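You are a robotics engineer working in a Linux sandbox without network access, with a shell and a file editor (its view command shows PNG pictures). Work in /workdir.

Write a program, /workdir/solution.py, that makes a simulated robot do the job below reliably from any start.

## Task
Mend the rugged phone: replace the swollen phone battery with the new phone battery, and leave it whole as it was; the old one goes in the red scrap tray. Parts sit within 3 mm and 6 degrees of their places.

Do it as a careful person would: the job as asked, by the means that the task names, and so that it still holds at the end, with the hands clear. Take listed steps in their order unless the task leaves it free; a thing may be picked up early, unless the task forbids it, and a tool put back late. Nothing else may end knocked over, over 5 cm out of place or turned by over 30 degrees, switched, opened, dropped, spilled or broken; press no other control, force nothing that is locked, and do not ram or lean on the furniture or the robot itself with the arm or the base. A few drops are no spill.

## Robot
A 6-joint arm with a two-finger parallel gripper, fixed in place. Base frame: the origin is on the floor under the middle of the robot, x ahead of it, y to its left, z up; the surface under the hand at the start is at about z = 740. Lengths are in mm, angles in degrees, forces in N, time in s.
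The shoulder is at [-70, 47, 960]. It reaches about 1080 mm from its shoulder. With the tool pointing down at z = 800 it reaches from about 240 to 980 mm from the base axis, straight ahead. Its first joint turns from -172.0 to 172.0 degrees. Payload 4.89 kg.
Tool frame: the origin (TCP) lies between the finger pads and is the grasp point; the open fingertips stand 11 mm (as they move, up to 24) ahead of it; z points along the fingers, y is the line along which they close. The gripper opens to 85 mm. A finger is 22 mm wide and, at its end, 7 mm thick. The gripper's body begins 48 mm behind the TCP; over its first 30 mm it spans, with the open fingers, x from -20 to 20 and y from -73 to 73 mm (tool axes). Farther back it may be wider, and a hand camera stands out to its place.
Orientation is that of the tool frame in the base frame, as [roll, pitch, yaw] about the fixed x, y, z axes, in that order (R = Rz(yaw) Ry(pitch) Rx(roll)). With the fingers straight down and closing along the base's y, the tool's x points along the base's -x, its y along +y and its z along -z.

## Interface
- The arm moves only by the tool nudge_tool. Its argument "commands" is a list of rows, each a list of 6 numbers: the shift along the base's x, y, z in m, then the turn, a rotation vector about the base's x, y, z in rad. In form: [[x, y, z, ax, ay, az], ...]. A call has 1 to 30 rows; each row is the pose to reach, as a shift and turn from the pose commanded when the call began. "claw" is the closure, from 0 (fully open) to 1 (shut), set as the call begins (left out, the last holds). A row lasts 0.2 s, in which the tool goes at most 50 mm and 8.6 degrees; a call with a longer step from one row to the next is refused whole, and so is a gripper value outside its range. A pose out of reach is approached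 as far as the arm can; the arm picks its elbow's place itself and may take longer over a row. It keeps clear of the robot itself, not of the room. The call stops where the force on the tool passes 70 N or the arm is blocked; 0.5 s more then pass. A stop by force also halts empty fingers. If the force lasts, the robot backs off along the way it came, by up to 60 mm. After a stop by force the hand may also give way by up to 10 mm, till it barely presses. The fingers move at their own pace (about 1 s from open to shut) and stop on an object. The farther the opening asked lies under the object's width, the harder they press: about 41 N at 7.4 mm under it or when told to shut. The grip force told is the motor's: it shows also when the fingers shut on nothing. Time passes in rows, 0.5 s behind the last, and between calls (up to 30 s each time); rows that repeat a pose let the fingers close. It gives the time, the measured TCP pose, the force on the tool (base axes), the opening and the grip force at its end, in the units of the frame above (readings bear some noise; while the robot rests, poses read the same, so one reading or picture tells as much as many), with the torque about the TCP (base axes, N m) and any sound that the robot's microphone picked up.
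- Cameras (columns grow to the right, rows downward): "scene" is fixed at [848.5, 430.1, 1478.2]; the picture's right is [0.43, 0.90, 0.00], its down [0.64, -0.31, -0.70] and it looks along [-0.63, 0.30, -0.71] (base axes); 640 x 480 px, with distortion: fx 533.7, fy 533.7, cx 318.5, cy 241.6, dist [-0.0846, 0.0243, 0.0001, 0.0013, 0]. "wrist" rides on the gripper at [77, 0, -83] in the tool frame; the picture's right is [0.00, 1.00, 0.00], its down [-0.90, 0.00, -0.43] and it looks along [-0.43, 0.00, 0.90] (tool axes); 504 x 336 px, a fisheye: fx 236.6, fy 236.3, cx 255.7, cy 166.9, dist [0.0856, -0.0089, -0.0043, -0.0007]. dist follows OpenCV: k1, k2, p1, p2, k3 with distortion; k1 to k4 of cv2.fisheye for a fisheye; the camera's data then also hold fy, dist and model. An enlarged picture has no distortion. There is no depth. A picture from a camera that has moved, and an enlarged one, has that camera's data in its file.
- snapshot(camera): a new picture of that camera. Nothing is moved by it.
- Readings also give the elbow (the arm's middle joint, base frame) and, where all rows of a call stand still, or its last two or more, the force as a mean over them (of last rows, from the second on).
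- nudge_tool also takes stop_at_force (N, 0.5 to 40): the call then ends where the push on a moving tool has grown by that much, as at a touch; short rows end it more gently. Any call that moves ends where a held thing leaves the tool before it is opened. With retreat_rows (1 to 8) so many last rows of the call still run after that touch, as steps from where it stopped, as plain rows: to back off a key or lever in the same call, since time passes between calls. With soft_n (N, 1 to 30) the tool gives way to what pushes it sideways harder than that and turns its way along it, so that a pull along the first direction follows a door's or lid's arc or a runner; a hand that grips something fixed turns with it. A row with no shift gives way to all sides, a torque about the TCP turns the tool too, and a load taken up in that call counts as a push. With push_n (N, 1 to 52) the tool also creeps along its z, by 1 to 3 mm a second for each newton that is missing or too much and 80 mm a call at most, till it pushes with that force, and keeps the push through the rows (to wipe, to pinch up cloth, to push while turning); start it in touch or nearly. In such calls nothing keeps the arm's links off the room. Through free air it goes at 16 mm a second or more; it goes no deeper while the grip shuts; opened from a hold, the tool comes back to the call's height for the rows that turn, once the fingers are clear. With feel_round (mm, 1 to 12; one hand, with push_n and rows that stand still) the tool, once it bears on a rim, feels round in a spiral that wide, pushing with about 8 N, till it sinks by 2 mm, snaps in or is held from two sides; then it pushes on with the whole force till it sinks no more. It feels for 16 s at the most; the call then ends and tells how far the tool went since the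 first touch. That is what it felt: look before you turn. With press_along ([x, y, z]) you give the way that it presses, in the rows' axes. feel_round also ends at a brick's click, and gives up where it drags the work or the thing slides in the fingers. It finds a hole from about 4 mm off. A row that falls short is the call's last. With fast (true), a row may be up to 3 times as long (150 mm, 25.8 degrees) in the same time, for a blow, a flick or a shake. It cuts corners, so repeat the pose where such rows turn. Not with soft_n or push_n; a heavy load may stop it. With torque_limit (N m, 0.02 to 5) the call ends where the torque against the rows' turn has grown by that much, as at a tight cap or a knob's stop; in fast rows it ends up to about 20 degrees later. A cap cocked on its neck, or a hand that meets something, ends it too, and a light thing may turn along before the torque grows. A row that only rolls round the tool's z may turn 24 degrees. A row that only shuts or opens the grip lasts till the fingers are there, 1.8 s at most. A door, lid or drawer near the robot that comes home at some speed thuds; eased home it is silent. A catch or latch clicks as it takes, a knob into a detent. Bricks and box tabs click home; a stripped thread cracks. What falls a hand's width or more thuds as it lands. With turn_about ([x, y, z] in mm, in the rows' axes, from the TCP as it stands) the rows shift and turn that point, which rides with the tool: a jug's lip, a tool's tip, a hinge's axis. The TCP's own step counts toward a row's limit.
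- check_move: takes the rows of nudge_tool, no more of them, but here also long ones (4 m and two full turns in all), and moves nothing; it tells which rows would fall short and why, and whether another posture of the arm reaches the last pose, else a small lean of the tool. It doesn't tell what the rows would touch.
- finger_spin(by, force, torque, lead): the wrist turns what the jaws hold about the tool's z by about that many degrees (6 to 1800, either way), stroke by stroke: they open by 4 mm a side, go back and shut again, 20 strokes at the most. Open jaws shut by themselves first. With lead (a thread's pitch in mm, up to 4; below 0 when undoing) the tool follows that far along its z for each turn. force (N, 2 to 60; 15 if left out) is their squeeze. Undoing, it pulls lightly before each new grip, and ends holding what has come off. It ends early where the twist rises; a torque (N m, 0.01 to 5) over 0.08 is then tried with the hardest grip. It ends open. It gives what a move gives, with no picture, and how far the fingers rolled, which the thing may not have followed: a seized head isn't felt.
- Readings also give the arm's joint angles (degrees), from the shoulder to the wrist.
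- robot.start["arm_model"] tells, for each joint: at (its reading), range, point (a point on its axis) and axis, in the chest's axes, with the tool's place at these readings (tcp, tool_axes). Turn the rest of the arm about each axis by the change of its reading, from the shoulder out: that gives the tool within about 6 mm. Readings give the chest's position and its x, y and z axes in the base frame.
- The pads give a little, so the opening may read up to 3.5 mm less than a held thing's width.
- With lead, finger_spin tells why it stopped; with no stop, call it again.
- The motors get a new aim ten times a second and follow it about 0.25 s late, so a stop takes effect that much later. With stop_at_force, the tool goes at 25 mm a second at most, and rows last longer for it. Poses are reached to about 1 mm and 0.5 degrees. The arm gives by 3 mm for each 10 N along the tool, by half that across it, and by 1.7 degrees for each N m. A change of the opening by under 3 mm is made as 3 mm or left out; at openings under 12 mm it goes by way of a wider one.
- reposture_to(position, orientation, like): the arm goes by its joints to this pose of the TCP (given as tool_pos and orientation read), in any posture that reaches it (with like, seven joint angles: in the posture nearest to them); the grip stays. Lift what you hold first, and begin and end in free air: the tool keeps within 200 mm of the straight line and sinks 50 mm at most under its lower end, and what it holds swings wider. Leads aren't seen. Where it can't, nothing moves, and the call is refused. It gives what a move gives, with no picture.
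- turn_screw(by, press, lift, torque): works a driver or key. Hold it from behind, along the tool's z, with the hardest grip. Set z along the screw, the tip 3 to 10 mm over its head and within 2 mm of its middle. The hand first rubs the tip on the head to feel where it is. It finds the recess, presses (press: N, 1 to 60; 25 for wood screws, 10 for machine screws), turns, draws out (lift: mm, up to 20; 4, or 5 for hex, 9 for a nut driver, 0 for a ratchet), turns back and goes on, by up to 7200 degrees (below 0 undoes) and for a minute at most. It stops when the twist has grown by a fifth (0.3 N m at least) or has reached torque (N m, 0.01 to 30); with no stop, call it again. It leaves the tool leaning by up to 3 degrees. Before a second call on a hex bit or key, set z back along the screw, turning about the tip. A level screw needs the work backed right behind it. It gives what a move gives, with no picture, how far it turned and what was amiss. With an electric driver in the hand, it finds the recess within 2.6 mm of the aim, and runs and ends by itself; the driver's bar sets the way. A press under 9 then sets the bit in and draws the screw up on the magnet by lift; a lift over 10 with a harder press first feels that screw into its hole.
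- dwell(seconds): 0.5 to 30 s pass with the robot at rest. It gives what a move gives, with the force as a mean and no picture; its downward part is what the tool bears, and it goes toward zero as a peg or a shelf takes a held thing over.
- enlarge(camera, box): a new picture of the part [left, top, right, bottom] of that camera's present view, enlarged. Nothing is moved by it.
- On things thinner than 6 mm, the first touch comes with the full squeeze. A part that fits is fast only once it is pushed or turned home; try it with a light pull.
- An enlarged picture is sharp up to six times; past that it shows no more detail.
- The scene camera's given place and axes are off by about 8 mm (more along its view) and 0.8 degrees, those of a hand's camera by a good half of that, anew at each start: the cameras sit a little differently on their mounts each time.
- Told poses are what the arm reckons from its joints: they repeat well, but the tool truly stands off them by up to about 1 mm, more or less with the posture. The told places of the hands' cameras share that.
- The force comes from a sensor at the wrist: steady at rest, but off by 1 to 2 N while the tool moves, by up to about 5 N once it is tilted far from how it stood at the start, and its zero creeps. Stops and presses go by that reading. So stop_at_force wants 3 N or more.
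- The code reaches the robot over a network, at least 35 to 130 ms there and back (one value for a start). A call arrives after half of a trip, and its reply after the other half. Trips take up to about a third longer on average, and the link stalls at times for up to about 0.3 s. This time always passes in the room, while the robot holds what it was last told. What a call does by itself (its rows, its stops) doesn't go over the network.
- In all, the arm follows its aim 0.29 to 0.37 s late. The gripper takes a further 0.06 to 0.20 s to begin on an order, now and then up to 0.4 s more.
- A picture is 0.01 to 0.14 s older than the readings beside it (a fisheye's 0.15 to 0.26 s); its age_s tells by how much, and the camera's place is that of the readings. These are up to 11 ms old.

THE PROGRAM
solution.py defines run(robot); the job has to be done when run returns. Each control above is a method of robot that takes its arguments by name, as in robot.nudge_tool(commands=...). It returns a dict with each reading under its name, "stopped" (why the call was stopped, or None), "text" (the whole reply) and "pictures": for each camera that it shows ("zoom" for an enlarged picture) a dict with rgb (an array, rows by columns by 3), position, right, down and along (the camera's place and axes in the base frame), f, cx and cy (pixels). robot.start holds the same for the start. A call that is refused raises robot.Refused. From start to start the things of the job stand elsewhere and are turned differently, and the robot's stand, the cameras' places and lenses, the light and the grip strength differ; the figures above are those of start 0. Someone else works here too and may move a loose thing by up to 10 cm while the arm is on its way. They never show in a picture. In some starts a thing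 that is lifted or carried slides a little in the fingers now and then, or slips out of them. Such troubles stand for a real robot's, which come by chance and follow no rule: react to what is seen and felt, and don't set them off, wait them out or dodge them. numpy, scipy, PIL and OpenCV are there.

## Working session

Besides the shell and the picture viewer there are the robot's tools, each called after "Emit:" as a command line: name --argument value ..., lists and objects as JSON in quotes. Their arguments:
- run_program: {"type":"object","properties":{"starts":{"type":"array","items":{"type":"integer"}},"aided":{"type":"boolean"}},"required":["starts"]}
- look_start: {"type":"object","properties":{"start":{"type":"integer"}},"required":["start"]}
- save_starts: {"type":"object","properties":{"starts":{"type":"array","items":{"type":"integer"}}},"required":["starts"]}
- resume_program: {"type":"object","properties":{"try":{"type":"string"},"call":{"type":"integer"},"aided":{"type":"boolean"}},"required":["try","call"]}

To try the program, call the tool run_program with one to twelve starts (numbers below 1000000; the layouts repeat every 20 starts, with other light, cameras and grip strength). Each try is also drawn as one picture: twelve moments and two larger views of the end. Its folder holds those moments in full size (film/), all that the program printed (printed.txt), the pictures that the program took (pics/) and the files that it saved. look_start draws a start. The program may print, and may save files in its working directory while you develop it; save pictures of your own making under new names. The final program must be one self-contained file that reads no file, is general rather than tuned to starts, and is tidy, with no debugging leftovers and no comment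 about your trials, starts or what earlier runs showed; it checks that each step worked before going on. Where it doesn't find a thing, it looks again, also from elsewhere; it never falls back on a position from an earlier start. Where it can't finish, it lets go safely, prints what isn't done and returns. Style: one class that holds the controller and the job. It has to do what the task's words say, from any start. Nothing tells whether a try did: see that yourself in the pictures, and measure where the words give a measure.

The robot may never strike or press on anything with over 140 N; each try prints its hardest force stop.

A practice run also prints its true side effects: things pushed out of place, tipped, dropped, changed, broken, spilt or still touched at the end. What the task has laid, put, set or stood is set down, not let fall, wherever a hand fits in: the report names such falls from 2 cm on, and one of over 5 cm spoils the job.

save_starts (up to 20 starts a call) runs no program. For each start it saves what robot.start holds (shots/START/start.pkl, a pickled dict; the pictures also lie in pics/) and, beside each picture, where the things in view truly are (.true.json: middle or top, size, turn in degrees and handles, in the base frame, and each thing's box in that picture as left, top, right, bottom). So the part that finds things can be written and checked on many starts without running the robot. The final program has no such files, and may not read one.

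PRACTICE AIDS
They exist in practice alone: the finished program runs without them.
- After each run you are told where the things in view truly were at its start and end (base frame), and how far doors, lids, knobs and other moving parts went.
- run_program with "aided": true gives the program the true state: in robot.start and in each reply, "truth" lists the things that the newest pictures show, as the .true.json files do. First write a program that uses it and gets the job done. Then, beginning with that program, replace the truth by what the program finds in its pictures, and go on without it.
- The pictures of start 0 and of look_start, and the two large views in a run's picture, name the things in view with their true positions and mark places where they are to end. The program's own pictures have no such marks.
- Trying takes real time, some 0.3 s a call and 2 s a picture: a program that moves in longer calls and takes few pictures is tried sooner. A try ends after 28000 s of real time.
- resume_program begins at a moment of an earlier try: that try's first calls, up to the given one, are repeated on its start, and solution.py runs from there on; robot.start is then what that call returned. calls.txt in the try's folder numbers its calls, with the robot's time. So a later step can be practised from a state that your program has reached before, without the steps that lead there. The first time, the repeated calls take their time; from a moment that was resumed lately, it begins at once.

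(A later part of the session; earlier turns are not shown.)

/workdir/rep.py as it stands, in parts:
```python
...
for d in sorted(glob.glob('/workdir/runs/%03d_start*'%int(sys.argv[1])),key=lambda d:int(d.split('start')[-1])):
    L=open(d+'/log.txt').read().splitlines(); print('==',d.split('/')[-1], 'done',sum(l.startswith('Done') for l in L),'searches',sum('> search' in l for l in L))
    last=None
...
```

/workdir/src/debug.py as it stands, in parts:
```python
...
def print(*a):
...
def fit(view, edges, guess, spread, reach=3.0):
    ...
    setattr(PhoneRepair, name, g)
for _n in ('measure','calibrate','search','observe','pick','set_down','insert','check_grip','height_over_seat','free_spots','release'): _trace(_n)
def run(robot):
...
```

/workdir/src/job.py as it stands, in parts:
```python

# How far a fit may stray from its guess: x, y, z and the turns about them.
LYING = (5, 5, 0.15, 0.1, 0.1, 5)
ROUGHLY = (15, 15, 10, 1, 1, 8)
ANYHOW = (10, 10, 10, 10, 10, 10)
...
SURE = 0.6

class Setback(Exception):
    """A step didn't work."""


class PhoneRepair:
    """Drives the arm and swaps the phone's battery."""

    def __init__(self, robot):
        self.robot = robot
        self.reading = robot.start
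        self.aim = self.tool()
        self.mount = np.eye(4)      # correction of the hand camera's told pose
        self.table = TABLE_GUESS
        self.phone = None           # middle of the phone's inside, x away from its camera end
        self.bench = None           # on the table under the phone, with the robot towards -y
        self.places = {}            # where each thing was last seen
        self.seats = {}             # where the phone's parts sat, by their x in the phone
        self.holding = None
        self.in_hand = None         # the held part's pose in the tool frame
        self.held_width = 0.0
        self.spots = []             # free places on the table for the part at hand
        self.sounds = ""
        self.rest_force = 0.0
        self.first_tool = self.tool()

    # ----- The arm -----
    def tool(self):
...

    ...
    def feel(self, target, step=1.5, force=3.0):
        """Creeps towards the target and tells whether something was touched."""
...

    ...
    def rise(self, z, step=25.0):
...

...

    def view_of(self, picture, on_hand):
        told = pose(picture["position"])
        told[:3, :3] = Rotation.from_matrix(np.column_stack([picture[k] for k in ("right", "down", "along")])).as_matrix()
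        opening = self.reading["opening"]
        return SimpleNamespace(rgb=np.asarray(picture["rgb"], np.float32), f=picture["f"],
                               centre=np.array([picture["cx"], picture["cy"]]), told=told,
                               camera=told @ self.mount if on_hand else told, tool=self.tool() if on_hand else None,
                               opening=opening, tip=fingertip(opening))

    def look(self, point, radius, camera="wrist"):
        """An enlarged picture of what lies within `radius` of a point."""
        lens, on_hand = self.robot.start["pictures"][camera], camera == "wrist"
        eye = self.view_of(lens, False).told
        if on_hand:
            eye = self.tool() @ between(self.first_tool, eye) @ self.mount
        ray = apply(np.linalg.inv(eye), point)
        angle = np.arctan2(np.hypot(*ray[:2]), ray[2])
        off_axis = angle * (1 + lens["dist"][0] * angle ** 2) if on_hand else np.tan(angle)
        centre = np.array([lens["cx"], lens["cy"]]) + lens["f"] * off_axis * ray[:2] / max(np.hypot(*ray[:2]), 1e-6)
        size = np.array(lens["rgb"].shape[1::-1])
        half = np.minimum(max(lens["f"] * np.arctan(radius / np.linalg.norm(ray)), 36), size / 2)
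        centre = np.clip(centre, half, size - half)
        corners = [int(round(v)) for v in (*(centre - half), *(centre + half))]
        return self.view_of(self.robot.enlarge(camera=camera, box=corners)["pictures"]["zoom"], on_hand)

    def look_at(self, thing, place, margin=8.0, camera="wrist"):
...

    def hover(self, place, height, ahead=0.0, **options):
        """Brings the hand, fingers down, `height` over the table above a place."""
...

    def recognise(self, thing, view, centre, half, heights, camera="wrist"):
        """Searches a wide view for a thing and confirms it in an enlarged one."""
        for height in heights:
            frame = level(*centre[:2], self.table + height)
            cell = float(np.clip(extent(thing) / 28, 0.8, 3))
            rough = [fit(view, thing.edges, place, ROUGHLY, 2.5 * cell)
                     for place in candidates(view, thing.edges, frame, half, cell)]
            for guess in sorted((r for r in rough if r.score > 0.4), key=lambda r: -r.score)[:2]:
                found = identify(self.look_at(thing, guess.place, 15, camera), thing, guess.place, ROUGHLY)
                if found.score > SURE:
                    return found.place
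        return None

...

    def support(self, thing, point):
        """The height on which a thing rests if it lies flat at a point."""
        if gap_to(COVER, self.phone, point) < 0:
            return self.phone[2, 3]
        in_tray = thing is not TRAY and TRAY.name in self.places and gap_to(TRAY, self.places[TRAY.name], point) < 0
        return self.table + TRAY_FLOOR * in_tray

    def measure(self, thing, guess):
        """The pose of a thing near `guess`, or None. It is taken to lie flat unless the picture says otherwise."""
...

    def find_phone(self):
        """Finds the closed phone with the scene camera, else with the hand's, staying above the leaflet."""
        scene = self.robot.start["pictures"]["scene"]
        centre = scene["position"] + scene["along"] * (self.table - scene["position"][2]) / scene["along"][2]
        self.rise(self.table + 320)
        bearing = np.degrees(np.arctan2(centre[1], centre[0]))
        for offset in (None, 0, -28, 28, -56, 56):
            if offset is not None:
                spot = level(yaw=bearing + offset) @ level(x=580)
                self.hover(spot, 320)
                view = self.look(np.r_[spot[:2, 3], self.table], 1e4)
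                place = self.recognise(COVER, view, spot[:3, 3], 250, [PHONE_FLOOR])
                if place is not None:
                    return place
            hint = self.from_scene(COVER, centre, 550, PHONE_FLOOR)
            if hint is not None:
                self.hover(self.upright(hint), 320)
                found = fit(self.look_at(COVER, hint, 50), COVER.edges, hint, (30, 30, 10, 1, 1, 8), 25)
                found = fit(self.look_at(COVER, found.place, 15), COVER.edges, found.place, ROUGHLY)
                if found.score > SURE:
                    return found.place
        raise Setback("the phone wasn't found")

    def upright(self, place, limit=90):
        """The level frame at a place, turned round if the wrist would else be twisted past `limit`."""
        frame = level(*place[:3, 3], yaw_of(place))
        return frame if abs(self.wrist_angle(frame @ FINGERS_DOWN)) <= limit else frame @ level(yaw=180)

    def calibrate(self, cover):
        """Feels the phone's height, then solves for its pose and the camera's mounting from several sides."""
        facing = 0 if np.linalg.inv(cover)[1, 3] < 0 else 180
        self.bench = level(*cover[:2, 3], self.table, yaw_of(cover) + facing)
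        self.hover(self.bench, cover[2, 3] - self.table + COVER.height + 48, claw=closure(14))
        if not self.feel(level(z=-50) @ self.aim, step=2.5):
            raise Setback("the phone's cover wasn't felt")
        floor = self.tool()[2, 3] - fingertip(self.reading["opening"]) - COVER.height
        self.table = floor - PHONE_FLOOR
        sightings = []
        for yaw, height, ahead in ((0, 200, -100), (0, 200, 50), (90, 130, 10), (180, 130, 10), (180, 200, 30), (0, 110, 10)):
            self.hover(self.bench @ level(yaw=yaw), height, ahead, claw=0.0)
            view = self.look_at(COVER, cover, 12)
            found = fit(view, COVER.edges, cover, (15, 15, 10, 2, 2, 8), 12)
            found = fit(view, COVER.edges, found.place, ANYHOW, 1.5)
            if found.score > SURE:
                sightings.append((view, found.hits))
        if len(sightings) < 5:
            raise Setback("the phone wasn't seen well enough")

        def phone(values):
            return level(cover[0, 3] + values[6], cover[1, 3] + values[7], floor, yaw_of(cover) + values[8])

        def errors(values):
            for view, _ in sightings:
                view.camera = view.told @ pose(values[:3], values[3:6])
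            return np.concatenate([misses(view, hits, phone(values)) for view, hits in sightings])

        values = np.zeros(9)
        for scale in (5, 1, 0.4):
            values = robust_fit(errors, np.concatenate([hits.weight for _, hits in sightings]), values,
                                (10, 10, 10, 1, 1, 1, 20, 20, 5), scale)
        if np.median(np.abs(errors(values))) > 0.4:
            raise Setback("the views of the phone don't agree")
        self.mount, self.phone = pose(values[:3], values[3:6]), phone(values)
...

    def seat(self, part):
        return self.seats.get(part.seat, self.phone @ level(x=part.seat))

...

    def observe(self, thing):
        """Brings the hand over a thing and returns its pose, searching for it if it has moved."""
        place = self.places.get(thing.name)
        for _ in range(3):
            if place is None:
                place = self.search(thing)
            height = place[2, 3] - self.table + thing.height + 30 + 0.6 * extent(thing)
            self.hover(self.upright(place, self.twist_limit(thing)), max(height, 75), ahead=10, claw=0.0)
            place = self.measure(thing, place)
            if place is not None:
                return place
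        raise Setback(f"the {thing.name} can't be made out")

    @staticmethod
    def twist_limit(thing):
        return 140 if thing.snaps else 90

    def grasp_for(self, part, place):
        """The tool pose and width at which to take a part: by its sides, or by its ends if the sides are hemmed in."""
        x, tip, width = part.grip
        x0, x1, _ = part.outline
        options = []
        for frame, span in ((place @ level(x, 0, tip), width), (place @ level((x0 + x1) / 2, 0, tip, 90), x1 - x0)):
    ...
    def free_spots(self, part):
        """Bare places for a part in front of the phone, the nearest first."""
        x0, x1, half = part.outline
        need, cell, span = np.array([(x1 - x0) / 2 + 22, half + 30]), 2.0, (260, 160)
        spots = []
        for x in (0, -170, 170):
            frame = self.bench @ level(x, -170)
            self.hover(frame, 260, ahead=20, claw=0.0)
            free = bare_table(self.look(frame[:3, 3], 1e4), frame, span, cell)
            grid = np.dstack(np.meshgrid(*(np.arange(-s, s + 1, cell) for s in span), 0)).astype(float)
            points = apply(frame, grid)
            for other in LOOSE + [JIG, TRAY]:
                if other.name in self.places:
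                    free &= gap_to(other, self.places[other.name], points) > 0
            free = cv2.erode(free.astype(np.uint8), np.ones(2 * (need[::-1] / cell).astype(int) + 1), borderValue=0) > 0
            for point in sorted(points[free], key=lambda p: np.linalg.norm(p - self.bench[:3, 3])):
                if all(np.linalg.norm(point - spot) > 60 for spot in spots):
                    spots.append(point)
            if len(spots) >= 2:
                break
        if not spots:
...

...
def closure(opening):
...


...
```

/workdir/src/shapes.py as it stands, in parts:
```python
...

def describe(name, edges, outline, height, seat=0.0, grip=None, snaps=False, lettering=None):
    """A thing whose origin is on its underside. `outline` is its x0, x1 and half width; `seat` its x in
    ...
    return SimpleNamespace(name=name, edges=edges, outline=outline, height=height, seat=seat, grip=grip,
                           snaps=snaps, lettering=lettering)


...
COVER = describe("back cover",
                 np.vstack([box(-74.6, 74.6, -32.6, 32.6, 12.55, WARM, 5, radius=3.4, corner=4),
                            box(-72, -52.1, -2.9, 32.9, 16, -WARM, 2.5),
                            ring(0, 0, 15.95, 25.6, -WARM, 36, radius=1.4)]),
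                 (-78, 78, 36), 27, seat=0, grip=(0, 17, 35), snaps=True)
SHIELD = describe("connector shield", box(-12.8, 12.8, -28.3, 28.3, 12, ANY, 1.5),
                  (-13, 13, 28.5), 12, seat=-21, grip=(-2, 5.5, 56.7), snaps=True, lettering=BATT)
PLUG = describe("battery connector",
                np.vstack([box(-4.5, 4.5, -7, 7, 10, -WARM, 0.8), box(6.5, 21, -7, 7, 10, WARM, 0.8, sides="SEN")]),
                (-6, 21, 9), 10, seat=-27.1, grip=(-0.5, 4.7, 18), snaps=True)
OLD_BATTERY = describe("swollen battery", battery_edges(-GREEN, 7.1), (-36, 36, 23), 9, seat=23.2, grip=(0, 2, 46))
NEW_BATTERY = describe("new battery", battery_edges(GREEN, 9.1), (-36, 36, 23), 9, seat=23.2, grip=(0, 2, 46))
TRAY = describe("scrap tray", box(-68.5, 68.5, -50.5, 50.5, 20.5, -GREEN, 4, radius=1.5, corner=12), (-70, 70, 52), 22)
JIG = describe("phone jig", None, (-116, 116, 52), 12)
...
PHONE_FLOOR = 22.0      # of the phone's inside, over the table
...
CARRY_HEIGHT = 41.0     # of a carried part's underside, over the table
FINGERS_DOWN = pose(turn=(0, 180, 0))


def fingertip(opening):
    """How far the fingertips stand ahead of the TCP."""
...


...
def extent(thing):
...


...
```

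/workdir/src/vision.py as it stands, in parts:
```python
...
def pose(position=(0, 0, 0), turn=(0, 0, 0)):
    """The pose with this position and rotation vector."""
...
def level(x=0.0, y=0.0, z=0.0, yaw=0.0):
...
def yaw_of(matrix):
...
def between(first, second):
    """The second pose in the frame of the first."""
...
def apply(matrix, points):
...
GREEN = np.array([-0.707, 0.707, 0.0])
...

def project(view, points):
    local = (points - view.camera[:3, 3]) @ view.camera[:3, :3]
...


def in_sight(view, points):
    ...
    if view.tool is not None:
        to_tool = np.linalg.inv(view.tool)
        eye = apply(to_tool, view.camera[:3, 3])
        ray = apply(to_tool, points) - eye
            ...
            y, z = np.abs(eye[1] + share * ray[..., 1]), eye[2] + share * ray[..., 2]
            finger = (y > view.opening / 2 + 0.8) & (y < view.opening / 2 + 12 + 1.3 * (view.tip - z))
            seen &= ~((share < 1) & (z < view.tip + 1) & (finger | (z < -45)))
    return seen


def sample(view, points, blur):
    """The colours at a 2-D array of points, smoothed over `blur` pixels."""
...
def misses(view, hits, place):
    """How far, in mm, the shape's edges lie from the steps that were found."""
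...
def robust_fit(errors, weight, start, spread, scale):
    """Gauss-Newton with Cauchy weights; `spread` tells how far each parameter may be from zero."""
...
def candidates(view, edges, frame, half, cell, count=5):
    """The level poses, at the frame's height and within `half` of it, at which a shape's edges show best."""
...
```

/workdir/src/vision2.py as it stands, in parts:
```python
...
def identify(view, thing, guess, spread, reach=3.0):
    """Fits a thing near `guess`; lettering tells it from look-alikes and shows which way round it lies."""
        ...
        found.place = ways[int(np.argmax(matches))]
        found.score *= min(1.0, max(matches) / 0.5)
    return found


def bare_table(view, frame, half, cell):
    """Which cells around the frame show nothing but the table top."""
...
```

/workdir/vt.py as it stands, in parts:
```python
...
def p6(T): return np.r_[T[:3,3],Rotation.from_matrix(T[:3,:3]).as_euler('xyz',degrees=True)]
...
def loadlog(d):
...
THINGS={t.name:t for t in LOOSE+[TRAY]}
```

View /workdir/v/m.png

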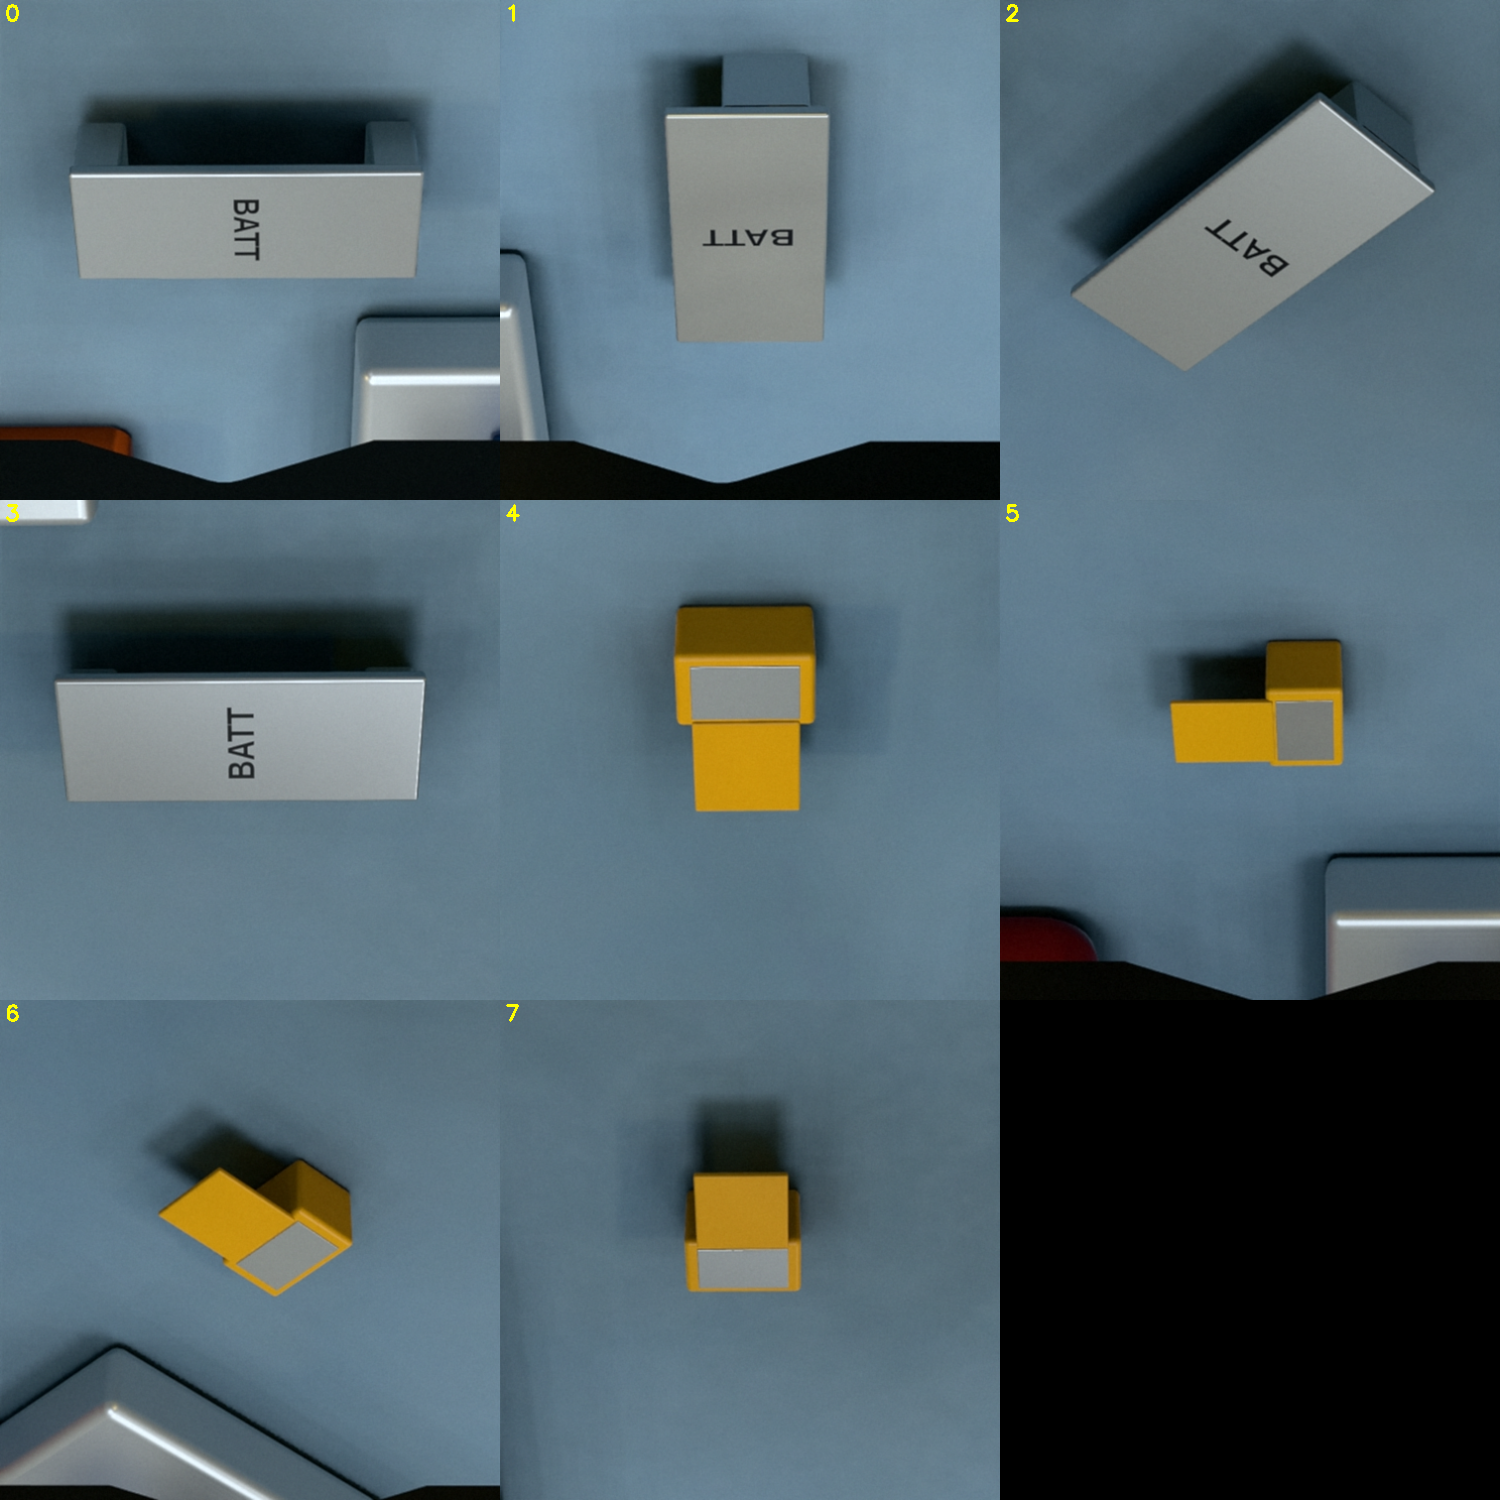

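```bash
cd /workdir; cp -r src src_v1; python3 - <<'E'
import re
p='src/job.py'; s=open(p).read()
def rep(a,b):
    global s
    assert s.count(a)==1,(s.count(a),a); s=s.replace(a,b)
rep("""        self.first_tool = self.tool()
""","""        self.lens = between(self.tool(), camera_pose(robot.start["pictures"]["wrist"]))
""")
a=s.index("    def view_of("); b=s.index("    def look(self")
s=s[:a]+s[b:]
rep("""        eye = self.view_of(lens, False).told
        if on_hand:
            eye = self.tool() @ between(self.first_tool, eye) @ self.mount
        ray = apply(np.linalg.inv(eye), point)
""","""        ray = apply(np.linalg.inv(self.tool() @ self.lens @ self.mount if on_hand else camera_pose(lens)), point)
""")
rep("""        return self.view_of(self.robot.enlarge(camera=camera, box=corners)["pictures"]["zoom"], on_hand)
""","""        picture = self.robot.enlarge(camera=camera, box=corners)["pictures"]["zoom"]
        told = camera_pose(picture)
        if on_hand:
            told[:3, 3] = self.tool()[:3, 3] - told[:3, :3] @ np.linalg.inv(self.lens)[:3, 3]
        return SimpleNamespace(rgb=np.asarray(picture["rgb"], np.float32), f=picture["f"], told=told,
                               centre=np.array([picture["cx"], picture["cy"]]), opening=self.reading["opening"],
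                               camera=told @ self.mount if on_hand else told, tool=self.tool() if on_hand else None)
""")
# recognise as generator
a=s.index("    def recognise("); b=s.index("    def support(")
s=s[:a]+'''    def recognise(self, thing, centre, half, heights, camera="wrist"):
        """Searches around a point for a thing that lies about level, and confirms it in a closer picture."""
        view = self.look(np.r_[centre[:2], self.table], half + extent(thing), camera)
        for height in heights:
            for guess in rough_fits(view, thing, level(*centre[:2], self.table + height), half)[:2]:
                found = identify(self.look_at(thing, guess.place, 15, camera), thing, guess.place, ROUGHLY)
                if found.score > SURE:
                    return found.place
        return None

    def leads(self, thing):
        """Yields places where a thing may be: its last one, what shows around that, and all over the bench."""
        spots = [self.bench @ level(x, y, 0, yaw) for yaw in (0, 90) for x in (0, -190, 190) for y in (20, -170)]
        last = self.places.get(thing.name)
        if last is None:
            last = self.recognise(thing, self.bench[:3, 3], 450, [0], "scene")
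        else:
            yield last
        if last is not None:
            x, y, _ = between(self.bench, last)[:3, 3]
            spots = [self.bench @ level(x, min(y, 90), 0, yaw) for yaw in (0, 90)] + spots
        for spot in spots:
            self.hover(spot, 230, ahead=20, claw=0.0)
            place = self.recognise(thing, spot[:3, 3], 170, (0, PHONE_FLOOR + 4, 13))
            if place is not None:
                yield place

'''+s[b:]
a=s.index("    def find_phone("); b=s.index("    def upright(")
s=s[:a]+'''    def find_phone(self):
        """Finds the closed phone with the scene camera, else with the hand's, staying above the leaflet."""
        scene = camera_pose(self.robot.start["pictures"]["scene"])
        centre = scene[:3, 3] + scene[:3, 2] * (self.table - scene[2, 3]) / scene[2, 2]
        self.rise(self.table + 320)
        bearing = np.degrees(np.arctan2(centre[1], centre[0]))
        for offset in (0, -28, 28, -56, 56):
            hint = self.recognise(COVER, centre, 550, [PHONE_FLOOR], "scene")
            spots = [] if hint is None else [(self.upright(hint), 70)]
            for spot, half in spots + [(level(yaw=bearing + offset) @ level(x=580), 250)]:
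                self.hover(spot, 320)
                place = self.recognise(COVER, spot[:3, 3], half, [PHONE_FLOOR])
                if place is not None:
                    return place
        raise Setback("the phone wasn't found")

'''+s[b:]
a=s.index("    def calibrate("); b=s.index("    def seat(")
s=s[:a]+'''    def calibrate(self, cover):
        """Views the phone from several sides and feels its height; that gives its pose and the camera's mounting."""
        facing = 0 if np.linalg.inv(cover)[1, 3] < 0 else 180
        cover = level(*cover[:3, 3], yaw_of(cover))
        sightings = []
        for yaw, height, ahead in ((0, 200, -100), (0, 200, 50), (90, 130, 10), (180, 130, 10), (180, 200, 30), (0, 110, 10)):
            self.hover(cover @ level(yaw=facing + yaw), height, ahead, claw=0.0)
            view = self.look_at(COVER, cover, 28)
            for guess in rough_fits(view, COVER, cover, 45)[:1]:
                found = fit(view, COVER.edges, guess.place, ANYHOW, 3)
                if found.score > SURE:
                    sightings.append((view, found.hits))
        if len(sightings) < 5:
            raise Setback("the phone wasn't seen well enough")
        _, cover = adjust(sightings, cover, 100)
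        self.hover(cover @ level(yaw=facing), cover[2, 3] - self.table + COVER.height + 50, claw=closure(14))
        if not self.feel(level(z=-55) @ self.aim, step=2.5):
            raise Setback("the phone's cover wasn't felt")
        cover[2, 3] = self.tool()[2, 3] - fingertip(self.reading["opening"]) - COVER.height
        self.mount, self.phone = adjust(sightings, cover, 0.001)
        self.bench = self.phone @ level(z=-PHONE_FLOOR, yaw=facing)
        self.table = self.bench[2, 3]
        self.places[JIG.name] = self.bench
        for part in (COVER, SHIELD, PLUG, OLD_BATTERY):
            self.places[part.name] = self.seat(part)

'''+s[b:]
a=s.index("    def observe("); b=s.index("    @staticmethod\n    def twist_limit")
s=s[:a]+'''    def observe(self, thing):
        """Brings the hand over a thing and returns its pose, searching for it if it has moved."""
        for place in self.leads(thing):
            height = place[2, 3] - self.table + thing.height + 30 + 0.6 * extent(thing)
            self.hover(self.upright(place, self.twist_limit(thing)), max(height, 75), ahead=10, claw=0.0)
            place = self.measure(thing, place)
            if place is not None:
                return place
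        raise Setback(f"the {thing.name} wasn't found")

'''+s[b:]
rep("self.look(frame[:3, 3], 1e4)","self.look(frame[:3, 3], 330)")
a=s.index("# How far a fit may stray"); b=s.index("class Setback")
consts=s[a:b].rstrip()+"\n"; s=s[:a]+s[b:]
a=s.index("class Setback"); b=s.index("class PhoneRepair")
setb=s[a:b]; s=s[:a]+s[b:]
open(p,'w').write(s)

p='src/shapes.py'; s=open(p).read()
rep("snaps=False, lettering=None):","snaps=False, lettering=None, stripe=None):")
rep("snaps=snaps, lettering=lettering)","snaps=snaps, lettering=lettering, stripe=stripe)")
rep("seat=23.2, grip=(0, 2, 46))\nNEW","seat=23.2, grip=(0, 2, 46), stripe=-GREEN)\nNEW")
rep("seat=23.2, grip=(0, 2, 46))\nTRAY","seat=23.2, grip=(0, 2, 46), stripe=GREEN)\nTRAY")
rep("FINGERS_DOWN = pose(turn=(0, 180, 0))\n","FINGERS_DOWN = pose(turn=(0, 180, 0))\n\n"+consts+"\n\n"+setb.rstrip()+"\n")
open(p,'w').write(s)

p='src/vision.py'; s=open(p).read()
rep("""def project(view, points):""",'''def camera_pose(picture):
    matrix = pose(picture["position"])
    matrix[:3, :3] = Rotation.from_matrix(np.column_stack([picture[k] for k in ("right", "down", "along")])).as_matrix()
    return matrix


def project(view, points):''')
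rep("        to_tool = np.linalg.inv(view.tool)\n","        to_tool, tip = np.linalg.inv(view.tool), fingertip(view.opening)\n")
s=s.replace("view.tip","tip")
open(p,'w').write(s)

p='src/vision2.py'; s=open(p).read()
rep("""        found.score *= min(1.0, max(matches) / 0.5)
""","""        found.score *= min(1.0, max(matches) / 0.5)
    if thing.stripe is not None:
        colours = sample(view, apply(found.place, [[(x, 14, 8) for x in range(-28, 29, 4)]]), 1)[0]
        found.score *= float(np.clip(np.median(colours @ thing.stripe) / 12, 0, 1))
""")
rep("def bare_table(",'''def rough_fits(view, thing, frame, half):
    """The likely poses of a thing that lies about level within `half` of a frame, the best first."""
    cell = float(np.clip(extent(thing) / 28, 0.8, 3))
    fits = [fit(view, thing.edges, place, ROUGHLY, 2.5 * cell) for place in candidates(view, thing.edges, frame, half, cell)]
    return sorted((found for found in fits if found.score > 0.4), key=lambda found: -found.score)


def adjust(sightings, guess, height_spread):
    """The correction of the camera's mounting and the level pose of a shape that explain all its sightings."""
    def errors(values):
        for view, _ in sightings:
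            view.camera = view.told @ pose(values[:3], values[3:6])
        return np.concatenate([misses(view, hits, guess @ level(*values[6:])) for view, hits in sightings])

    values = np.zeros(10)
    for scale in (20, 5, 1, 0.4):
        values = robust_fit(errors, np.concatenate([hits.weight for _, hits in sightings]), values,
                            (10, 10, 10, 1, 1, 1, 30, 30, height_spread, 5), scale)
    if np.median(np.abs(errors(values))) > 0.4:
        raise Setback("the views of the phone don't agree")
    return pose(values[:3], values[3:6]), guess @ level(*values[6:])


def bare_table(''')
open(p,'w').write(s)
p='src/debug.py'; s=open(p).read()
s=s.replace("'search',","'recognise',")
open(p,'w').write(s)
E
sed -i "s/'> search'/'> recognise'/" rep.py
python3 build.py d
cat > t6.py <<'E'
from vt import *
import glob
# stripe strength of true sightings and recalibration offline
for d in sorted(glob.glob('runs/01[12]_start*')):
    V,L=loadlog(d); out={}
    for e in L:
        t=THINGS.get(e['name'])
        if t is not None and t.stripe is not None and e['score']>.55:
            v=V[e['n']]; v.camera=e['camera']
            c=sample(v,apply(e['place'],[[(x,14,8) for x in range(-28,29,4)]]),1)[0]
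            out.setdefault(t.name[:3],{})[e['n']]=int(np.median(c@t.stripe))
    print(d,{k:list(v.values()) for k,v in out.items()})
for s in (1,3,14,16):
    V,L=loadlog('12:%d'%s); cover=[e for e in L if e['n']==3][-1]['place'] if 0 else None
    e=[e for e in L if e['spread']==(15,15,10,2,2,8)]
    cover=e[0]['guess']; cover=level(*cover[:3,3],yaw_of(cover)); S=[]
    for x in e:
        v=V[x['n']]; v.camera=v.told
        g=rough_fits(v,COVER,cover,45)[:1]
        for q in g:
            f=fit(v,COVER.edges,q.place,ANYHOW,3); print(s,x['n'],'%.2f %.2f'%(q.score,f.score),p6(between(cover,f.place)))
            if f.score>SURE: S.append((v,f.hits))
    m,c=adjust(S,cover,100); print(p6(m),p6(c))
E
python3 t6.py
```

```text
runs/011_start12 {'swo': [36, 27, 37], 'new': [16, 67, 80, 59, 72, 75, 52, 67, 67, 51, 55, 73]}
runs/011_start2 {'swo': [48, 38, 48], 'new': [58, 77, 40, 54, 51, 72, 73, 50, 55, 69]}
runs/011_start6 {'swo': [30, 23, 31], 'new': [43, 59, 53, 64, 65, 46, 43, 62]}
runs/011_start7 {'swo': [39, 27, 40], 'new': [41, 77, 32, 63, 71, 54, 73]}
runs/012_start0 {'swo': [36, 30, 40], 'new': [-21, 80, 64, 71, 68, 48, 61, 71]}
runs/012_start1 {}
runs/012_start10 {'swo': [32, 24, 31, 22, 32, 34], 'new': [57, 81, 54, 54, 39, 47, 41, 57]}
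runs/012_start11 {'swo': [41, 27, 40, 39], 'new': [-26, 68, 42, 51, 56, 50, 38, 61]}
runs/012_start13 {'swo': [40, 26, 35, 38], 'new': [-15, 85, 41, 51, 57, 41, 42, 53]}
runs/012_start14 {}
runs/012_start16 {}
runs/012_start3 {}
runs/012_start4 {'swo': [43, 31, 43, 42], 'new': [68, 84, 51, 60, 67, 48, 37, 70]}
runs/012_start5 {'swo': [54, 33, 51, 50], 'new': [-28, 75, 55, 46, 77, 52, 41, 80]}
runs/012_start8 {'swo': [42, 30, 40], 'new': [-35, -47, -51, -40, -40, -38, -48, -39, -41, -48, -43, -43, -47, -41, -20, -45, -47, -40, -42, -46, -41, -20, -44, -46, -42, -41, -47, -44, -43, -46, -43, -41, -49, -40, -45, -51, -41, -42, -47, -41, -20, -44, -50, -42, -44, -51]}
runs/012_start9 {'swo': [37, 27, 37, 33, 40, 35], 'new': [-43, 56, 47, 49, 33, 36, 38, 54]}
1 4 1.00 1.00 [-0.59 -0.27 -0.17  0.01  0.12  0.01]
1 5 1.00 1.00 [ 0.05  0.18 -0.18 -0.16  0.04  0.02]
1 6 1.00 1.00 [ 9.61 -2.05 -0.17  0.2  -0.19  0.05]
1 7 1.00 1.00 [11.84  7.41 -0.1   0.13  0.03  0.02]
1 8 1.00 1.00 [11.49  7.83 -0.13  0.26 -0.01  0.02]
1 9 1.00 1.00 [-0.09  0.21  0.24 -0.14  0.07 -0.  ]
[ 2.88  4.95  3.53  0.03  0.23 -0.05] [310.71 544.44 768.17   0.     0.     0.07]
3 4 1.00 1.00 [-0.64  0.46 -0.33  0.06  0.26  0.  ]
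3 5 1.00 1.00 [ 0.46 -0.25 -0.62 -0.26  0.11  0.02]
3 6 1.00 1.00 [ 8.8  -6.36 -0.62 -0.33 -0.17 -0.02]
3 7 1.00 1.00 [15.33  2.39 -0.2  -0.23 -0.3  -0.03]
3 8 1.00 1.00 [15.29  2.32 -0.36 -0.25 -0.3   0.  ]
3 9 1.00 1.00 [ 0.24  0.14 -0.55 -0.26  0.13 -0.01]
[ 1.1   5.95  4.02 -0.11 -0.03  0.24] [210.13 544.24 772.56   0.     0.    -0.04]
14 4 1.00 1.00 [-0.33  1.36  0.06 -0.58  0.09  0.03]
14 5 1.00 1.00 [-0.52  1.21 -0.07 -0.73 -0.01  0.02]
14 6 1.00 1.00 [ 1.24 12.83 -0.14 -0.02 -0.5   0.09]
14 7 1.00 1.00 [-9.61 14.08 -0.13  0.43  0.04  0.02]
14 8 1.00 1.00 [-9.67 14.89 -0.02  0.37  0.02  0.02]
14 9 1.00 1.00 [-0.31  2.05  0.   -0.69  0.02  0.  ]
[ 4.43 -4.51 -1.48 -0.03  0.46  0.28] [260.24 543.16 765.73   0.     0.    -0.02]
16 4 1.00 1.00 [ 0.12  1.37 -0.33 -0.05  0.34 -0.  ]
16 5 1.00 1.00 [ 0.48 -0.27 -0.06 -0.35  0.22 -0.  ]
16 6 1.00 1.00 [ 7.15 -7.21 -0.2  -0.33 -0.18  0.04]
16 7 1.00 1.00 [14.71 -0.56 -0.18  0.2  -0.23  0.  ]
16 8 1.00 1.00 [14.61 -0.02 -0.03  0.13 -0.28 -0.02]
16 9 1.00 1.00 [ 0.64  0.02 -0.35 -0.26  0.28  0.  ]
[ 0.17  6.09  2.34 -0.13 -0.24  0.6 ] [309.38 546.56 772.88   0.     0.    -0.02]
```

Emit:
run_program --starts '[15,17,18,19,21,23,34,36,28,20,22,26]'

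```text
start 15: the program ran to its end; ended at 457 s after 344 calls; force stops 0; side effects: none; picture: runs/014_start15/film.png
truly, at the start (base frame, mm): new phone battery middle [73.0, 646.0, 744.0], turned 74.0 degrees; phone back cover middle [310.0, 645.0, 776.0], turned 0.0 degrees; red scrap tray top [535.0, 660.0, 744.0], turned 0.0 degrees
truly, at the end (base frame, mm): phone back cover middle [310.0, 645.0, 776.0], turned 0.0 degrees; swollen phone battery middle [534.0, 659.0, 748.0], turned 0.0 degrees; red scrap tray top [535.0, 660.0, 744.0], turned 0.0 degrees; scrap tray middle [535.0, 660.0, 751.0], turned 0.0 degrees; speed controller middle [735.0, 620.0, 744.0], turned 0.0 degrees; flight controller middle [735.0, 710.0, 744.0], turned 0.0 degrees; drone camera middle [735.0, 782.0, 752.0], turned 0.0 degrees; motor arm middle [856.0, 670.0, 757.0], turned 178.0 degrees; motor arm middle [856.0, 611.0, 757.0], turned -178.0 degrees; motor arm middle [856.0, 734.0, 757.0], turned -179.0 degrees; motor arm middle [856.0, 795.0, 757.0], turned 179.0 degrees; leaflet middle [209.0, 935.0, 873.0], turned 7.0 degrees
Trying again: the new battery has to be taken anew.

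start 17: the program ran to its end; ended at 415 s after 286 calls; force stops 0; side effects: none; picture: runs/014_start17/film.png
truly, at the start (base frame, mm): new phone battery middle [242.0, 540.0, 744.0], turned 165.0 degrees; phone back cover middle [360.0, 695.0, 776.0], turned 0.0 degrees; red scrap tray top [585.0, 710.0, 744.0], turned 0.0 degrees; scrap tray middle [585.0, 710.0, 751.0], turned 0.0 degrees
truly, at the end (base frame, mm): phone back cover middle [360.0, 695.0, 776.0], turned 0.0 degrees; swollen phone battery middle [585.0, 709.0, 748.0], turned 0.0 degrees; red scrap tray top [585.0, 710.0, 744.0], turned 0.0 degrees; scrap tray middle [585.0, 710.0, 751.0], turned 0.0 degrees; speed controller middle [785.0, 670.0, 744.0], turned 0.0 degrees; flight controller middle [785.0, 760.0, 744.0], turned 0.0 degrees; leaflet middle [433.0, 944.0, 873.0], turned 16.0 degrees; drone camera middle [785.0, 832.0, 752.0], turned 0.0 degrees; motor arm middle [906.0, 720.0, 757.0], turned 178.0 degrees; motor arm middle [906.0, 661.0, 757.0], turned -178.0 degrees; motor arm middle [906.0, 784.0, 757.0], turned -179.0 degrees; motor arm middle [906.0, 845.0, 757.0], turned 179.0 degrees

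start 18: the program ran to its end; ended at 396 s after 277 calls; force stops 0; side effects: none; picture: runs/014_start18/film.png
truly, at the start (base frame, mm): new phone battery middle [69.0, 646.0, 744.0], turned -52.0 degrees; phone back cover middle [310.0, 645.0, 776.0], turned 0.0 degrees; red scrap tray top [535.0, 660.0, 744.0], turned 0.0 degrees
truly, at the end (base frame, mm): phone back cover middle [310.0, 645.0, 776.0], turned 0.0 degrees; swollen phone battery middle [535.0, 660.0, 748.0], turned 0.0 degrees; red scrap tray top [535.0, 660.0, 744.0], turned 0.0 degrees; scrap tray middle [535.0, 660.0, 751.0], turned 0.0 degrees; speed controller middle [735.0, 620.0, 744.0], turned 0.0 degrees; flight controller middle [735.0, 710.0, 744.0], turned 0.0 degrees; drone camera middle [735.0, 783.0, 752.0], turned 0.0 degrees; leaflet middle [391.0, 915.0, 873.0], turned -16.0 degrees; motor arm middle [856.0, 670.0, 757.0], turned 178.0 degrees; motor arm middle [856.0, 612.0, 757.0], turned -178.0 degrees; motor arm middle [856.0, 735.0, 757.0], turned -179.0 degrees; motor arm middle [856.0, 795.0, 757.0], turned 179.0 degrees

start 19: the program ran to its end; ended at 370 s after 274 calls; force stops 0; side effects: none; picture: runs/014_start19/film.png
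truly, at the start (base frame, mm): new phone battery middle [217.0, 399.0, 744.0], turned 23.0 degrees; phone back cover middle [310.0, 545.0, 776.0], turned 0.0 degrees; red scrap tray top [535.0, 560.0, 744.0], turned 0.0 degrees
truly, at the end (base frame, mm): phone back cover middle [310.0, 545.0, 776.0], turned 0.0 degrees; swollen phone battery middle [535.0, 559.0, 748.0], turned 0.0 degrees; red scrap tray top [535.0, 560.0, 744.0], turned 0.0 degrees; scrap tray middle [535.0, 560.0, 751.0], turned 0.0 degrees; speed controller middle [735.0, 520.0, 744.0], turned 0.0 degrees; flight controller middle [735.0, 610.0, 744.0], turned 0.0 degrees; drone camera middle [735.0, 682.0, 752.0], turned 0.0 degrees; motor arm middle [856.0, 570.0, 757.0], turned 178.0 degrees; motor arm middle [856.0, 511.0, 757.0], turned -178.0 degrees; motor arm middle [856.0, 634.0, 757.0], turned -179.0 degrees; leaflet middle [275.0, 776.0, 873.0], turned -8.0 degrees; motor arm middle [856.0, 695.0, 757.0], turned 179.0 degrees

start 21: the program ran to its end; ended at 441 s after 309 calls; force stops 0; side effects: none; picture: runs/014_start21/film.png
truly, at the start (base frame, mm): new phone battery middle [132.0, 659.0, 744.0], turned -83.0 degrees; phone back cover middle [310.0, 545.0, 776.0], turned 0.0 degrees; red scrap tray top [535.0, 560.0, 744.0], turned 0.0 degrees
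truly, at the end (base frame, mm): phone back cover middle [310.0, 545.0, 776.0], turned 0.0 degrees; swollen phone battery middle [535.0, 560.0, 748.0], turned 0.0 degrees; red scrap tray top [535.0, 560.0, 744.0], turned 0.0 degrees; scrap tray middle [535.0, 560.0, 751.0], turned 0.0 degrees; speed controller middle [735.0, 520.0, 744.0], turned 0.0 degrees; flight controller middle [735.0, 610.0, 744.0], turned 0.0 degrees; drone camera middle [735.0, 683.0, 752.0], turned 0.0 degrees; motor arm middle [856.0, 570.0, 757.0], turned 178.0 degrees; motor arm middle [856.0, 512.0, 757.0], turned -178.0 degrees; motor arm middle [856.0, 635.0, 757.0], turned -179.0 degrees; motor arm middle [856.0, 695.0, 757.0], turned 179.0 degrees; leaflet middle [315.0, 854.0, 873.0], turned -7.0 degrees
Trying again: the battery connector slipped out of the fingers.
Trying again: the new battery slipped out of the fingers.

start 23: the program ran to its end; ended at 398 s after 307 calls; force stops 0; side effects: none; picture: runs/014_start23/film.png
truly, at the start (base frame, mm): new phone battery middle [-6.0, 434.0, 744.0], turned -150.0 degrees; phone back cover middle [210.0, 545.0, 776.0], turned 0.0 degrees; scrap tray middle [435.0, 560.0, 751.0], turned 0.0 degrees
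truly, at the end (base frame, mm): phone back cover middle [210.0, 545.0, 776.0], turned 0.0 degrees; swollen phone battery middle [435.0, 559.0, 748.0], turned 0.0 degrees; red scrap tray top [435.0, 560.0, 744.0], turned 0.0 degrees; scrap tray middle [435.0, 560.0, 751.0], turned 0.0 degrees; speed controller middle [635.0, 520.0, 744.0], turned 0.0 degrees; flight controller middle [635.0, 610.0, 744.0], turned 0.0 degrees; drone camera middle [635.0, 683.0, 752.0], turned 0.0 degrees; motor arm middle [756.0, 570.0, 757.0], turned 178.0 degrees; motor arm middle [756.0, 512.0, 757.0], turned -178.0 degrees; motor arm middle [756.0, 635.0, 757.0], turned -179.0 degrees; motor arm middle [756.0, 695.0, 757.0], turned 179.0 degrees; leaflet middle [86.0, 789.0, 873.0], turned 16.0 degrees

start 34: the program ran to its end; ended at 652 s after 518 calls; force stops 0; side effects: none; picture: runs/014_start34/film.png
truly, at the start (base frame, mm): new phone battery middle [200.0, 369.0, 744.0], turned 27.0 degrees; phone back cover middle [260.0, 545.0, 776.0], turned 0.0 degrees; red scrap tray top [485.0, 560.0, 744.0], turned 0.0 degrees
truly, at the end (base frame, mm): new phone battery middle [283.0, 545.0, 766.0], turned 0.0 degrees; battery connector middle [241.0, 545.0, 767.0], turned 0.0 degrees; connector shield middle [240.0, 545.0, 769.0], turned 0.0 degrees; phone back cover middle [137.0, 562.0, 769.0], turned -2.0 degrees; swollen phone battery middle [485.0, 560.0, 748.0], turned 0.0 degrees; red scrap tray top [485.0, 560.0, 744.0], turned 0.0 degrees; scrap tray middle [485.0, 560.0, 751.0], turned 0.0 degrees; speed controller middle [685.0, 520.0, 744.0], turned 0.0 degrees; flight controller middle [685.0, 610.0, 744.0], turned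 0.0 degrees; motor arm middle [806.0, 511.0, 757.0], turned -178.0 degrees; leaflet middle [320.0, 770.0, 873.0], turned 11.0 degrees; drone camera middle [685.0, 682.0, 752.0], turned 0.0 degrees; motor arm middle [806.0, 570.0, 757.0], turned 178.0 degrees
Trying again: the back cover has to be taken anew.
Trying again: the back cover slipped out of the fingers.
Trying again: the back cover wasn't found.
Trying again: the back cover wasn't found.
Trying again: the back cover wasn't found.
Trying again: the back cover wasn't found.
Stopped: gave up on the back cover. Not done: fit the back cover; see that the swollen battery is still in the tray.

start 36: the program ran to its end; ended at 376 s after 279 calls; force stops 0; side effects: none; picture: runs/014_start36/film.png
truly, at the start (base frame, mm): new phone battery middle [358.0, 658.0, 744.0], turned 12.0 degrees; phone back cover middle [310.0, 545.0, 776.0], turned 0.0 degrees; red scrap tray top [535.0, 560.0, 744.0], turned 0.0 degrees; scrap tray middle [535.0, 560.0, 751.0], turned 0.0 degrees
truly, at the end (base frame, mm): phone back cover middle [310.0, 545.0, 776.0], turned 0.0 degrees; swollen phone battery middle [534.0, 559.0, 748.0], turned 0.0 degrees; red scrap tray top [535.0, 560.0, 744.0], turned 0.0 degrees; scrap tray middle [535.0, 560.0, 751.0], turned 0.0 degrees; speed controller middle [735.0, 520.0, 744.0], turned 0.0 degrees; flight controller middle [735.0, 610.0, 744.0], turned 0.0 degrees; drone camera middle [735.0, 682.0, 752.0], turned 0.0 degrees; leaflet middle [421.0, 837.0, 873.0], turned -5.0 degrees; motor arm middle [856.0, 570.0, 757.0], turned 178.0 degrees; motor arm middle [856.0, 511.0, 757.0], turned -178.0 degrees; motor arm middle [856.0, 634.0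, 757.0], turned -179.0 degrees; motor arm middle [856.0, 695.0, 757.0], turned 179.0 degrees

start 28: the program ran to its end; ended at 395 s after 284 calls; force stops 0; side effects: none; picture: runs/014_start28/film.png
truly, at the start (base frame, mm): new phone battery middle [143.0, 365.0, 744.0], turned 106.0 degrees; phone back cover middle [260.0, 545.0, 776.0], turned 0.0 degrees; red scrap tray top [485.0, 560.0, 744.0], turned 0.0 degrees
truly, at the end (base frame, mm): phone back cover middle [260.0, 545.0, 776.0], turned 0.0 degrees; swollen phone battery middle [485.0, 560.0, 748.0], turned 0.0 degrees; red scrap tray top [485.0, 560.0, 744.0], turned 0.0 degrees; scrap tray middle [485.0, 560.0, 751.0], turned 0.0 degrees; speed controller middle [685.0, 520.0, 744.0], turned 0.0 degrees; flight controller middle [685.0, 610.0, 744.0], turned 0.0 degrees; drone camera middle [685.0, 682.0, 752.0], turned 0.0 degrees; motor arm middle [806.0, 570.0, 757.0], turned 178.0 degrees; motor arm middle [806.0, 511.0, 757.0], turned -178.0 degrees; motor arm middle [806.0, 635.0, 757.0], turned -179.0 degrees; motor arm middle [806.0, 695.0, 757.0], turned 179.0 degrees; leaflet middle [243.0, 844.0, 873.0], turned 6.0 degrees

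start 20: the program ran to its end; ended at 431 s after 306 calls; force stops 0; side effects: none; picture: runs/014_start20/film.png
truly, at the start (base frame, mm): new phone battery middle [57.0, 694.0, 744.0], turned 50.0 degrees; phone back cover middle [310.0, 695.0, 776.0], turned 0.0 degrees; red scrap tray top [535.0, 710.0, 744.0], turned 0.0 degrees
truly, at the end (base frame, mm): phone back cover middle [310.0, 695.0, 776.0], turned 0.0 degrees; swollen phone battery middle [535.0, 709.0, 748.0], turned 0.0 degrees; red scrap tray top [535.0, 710.0, 744.0], turned 0.0 degrees; scrap tray middle [535.0, 710.0, 751.0], turned 0.0 degrees; speed controller middle [735.0, 670.0, 744.0], turned 0.0 degrees; flight controller middle [735.0, 760.0, 744.0], turned 0.0 degrees; leaflet middle [441.0, 948.0, 873.0], turned -2.0 degrees; drone camera middle [735.0, 832.0, 752.0], turned 0.0 degrees; motor arm middle [856.0, 720.0, 757.0], turned 178.0 degrees; motor arm middle [856.0, 661.0, 757.0], turned -178.0 degrees; motor arm middle [856.0, 784.0, 757.0], turned -179.0 degrees; motor arm middle [856.0, 845.0, 757.0], turned 179.0 degrees
Trying again: the swollen battery slipped out of the fingers.

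start 22: the program ran to its end; ended at 302 s after 208 calls; force stops 2, the hardest at 85 N; side effects: none; picture: runs/014_start22/film.png
truly, at the start (base frame, mm): new phone battery middle [265.0, 631.0, 744.0], turned 173.0 degrees; phone back cover middle [260.0, 545.0, 776.0], turned 0.0 degrees; red scrap tray top [485.0, 560.0, 744.0], turned 0.0 degrees
truly, at the end (base frame, mm): new phone battery middle [188.0, 310.0, 744.0], turned -1.0 degrees; battery connector middle [139.0, 445.0, 745.0], turned 0.0 degrees; connector shield middle [383.0, 426.0, 746.0], turned 0.0 degrees; phone back cover middle [260.0, 417.0, 753.0], turned 0.0 degrees; swollen phone battery middle [485.0, 560.0, 748.0], turned 0.0 degrees; red scrap tray top [485.0, 560.0, 744.0], turned 0.0 degrees; scrap tray middle [485.0, 560.0, 751.0], turned 0.0 degrees
Trying again: the new battery has to be taken anew.
Trying again: the new battery has to be taken anew.
Trying again: the new battery slipped out of the fingers.
Trying again: a move was stopped: stopped in row 3: the force on the tool passed its limit at 85 N (the readings are from after the stop); the commanded pose is now the measured one.
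Trying again: a move was stopped: stopped in row 3: the held thing left the tool; the commanded pose is now the measured one.
Trying again: a move was stopped: stopped in row 7: the force on the tool passed its limit at 70 N (the readings are from after the stop); the commanded pose is now the measured one.
Stopped: gave up on the new battery. Not done: put in the new battery; plug in the battery connector; fit the connector shield; fit the back cover; see that the swollen battery is still in the tray.

start 26: the program ran to its end; ended at 381 s after 277 calls; force stops 0; side effects: none; picture: runs/014_start26/film.png
truly, at the start (base frame, mm): new phone battery middle [416.0, 485.0, 744.0], turned -16.0 degrees; phone back cover middle [605.0, 308.0, 776.0], turned -45.0 degrees; red scrap tray top [774.0, 159.0, 744.0], turned -45.0 degrees; scrap tray middle [774.0, 159.0, 751.0], turned -45.0 degrees
truly, at the end (base frame, mm): phone back cover middle [605.0, 308.0, 776.0], turned -45.0 degrees; swollen phone battery middle [775.0, 159.0, 748.0], turned -45.0 degrees; red scrap tray top [774.0, 159.0, 744.0], turned -45.0 degrees; scrap tray middle [774.0, 159.0, 751.0], turned -45.0 degrees; speed controller middle [887.0, -11.0, 744.0], turned -45.0 degrees; flight controller middle [951.0, 53.0, 744.0], turned -45.0 degrees; drone camera middle [1002.0, 104.0, 752.0], turned -45.0 degrees; motor arm middle [1008.0, -60.0, 757.0], turned 133.0 degrees; motor arm middle [967.0, -102.0, 757.0], turned 137.0 degrees; motor arm middle [1054.0, -15.0, 757.0], turned 136.0 degrees; motor arm middle [1097.0, 28.0, 757.0], turned 134.0 degrees; leaflet middle [839.0, 517.0, 873.0], turned -42.0 degrees
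```

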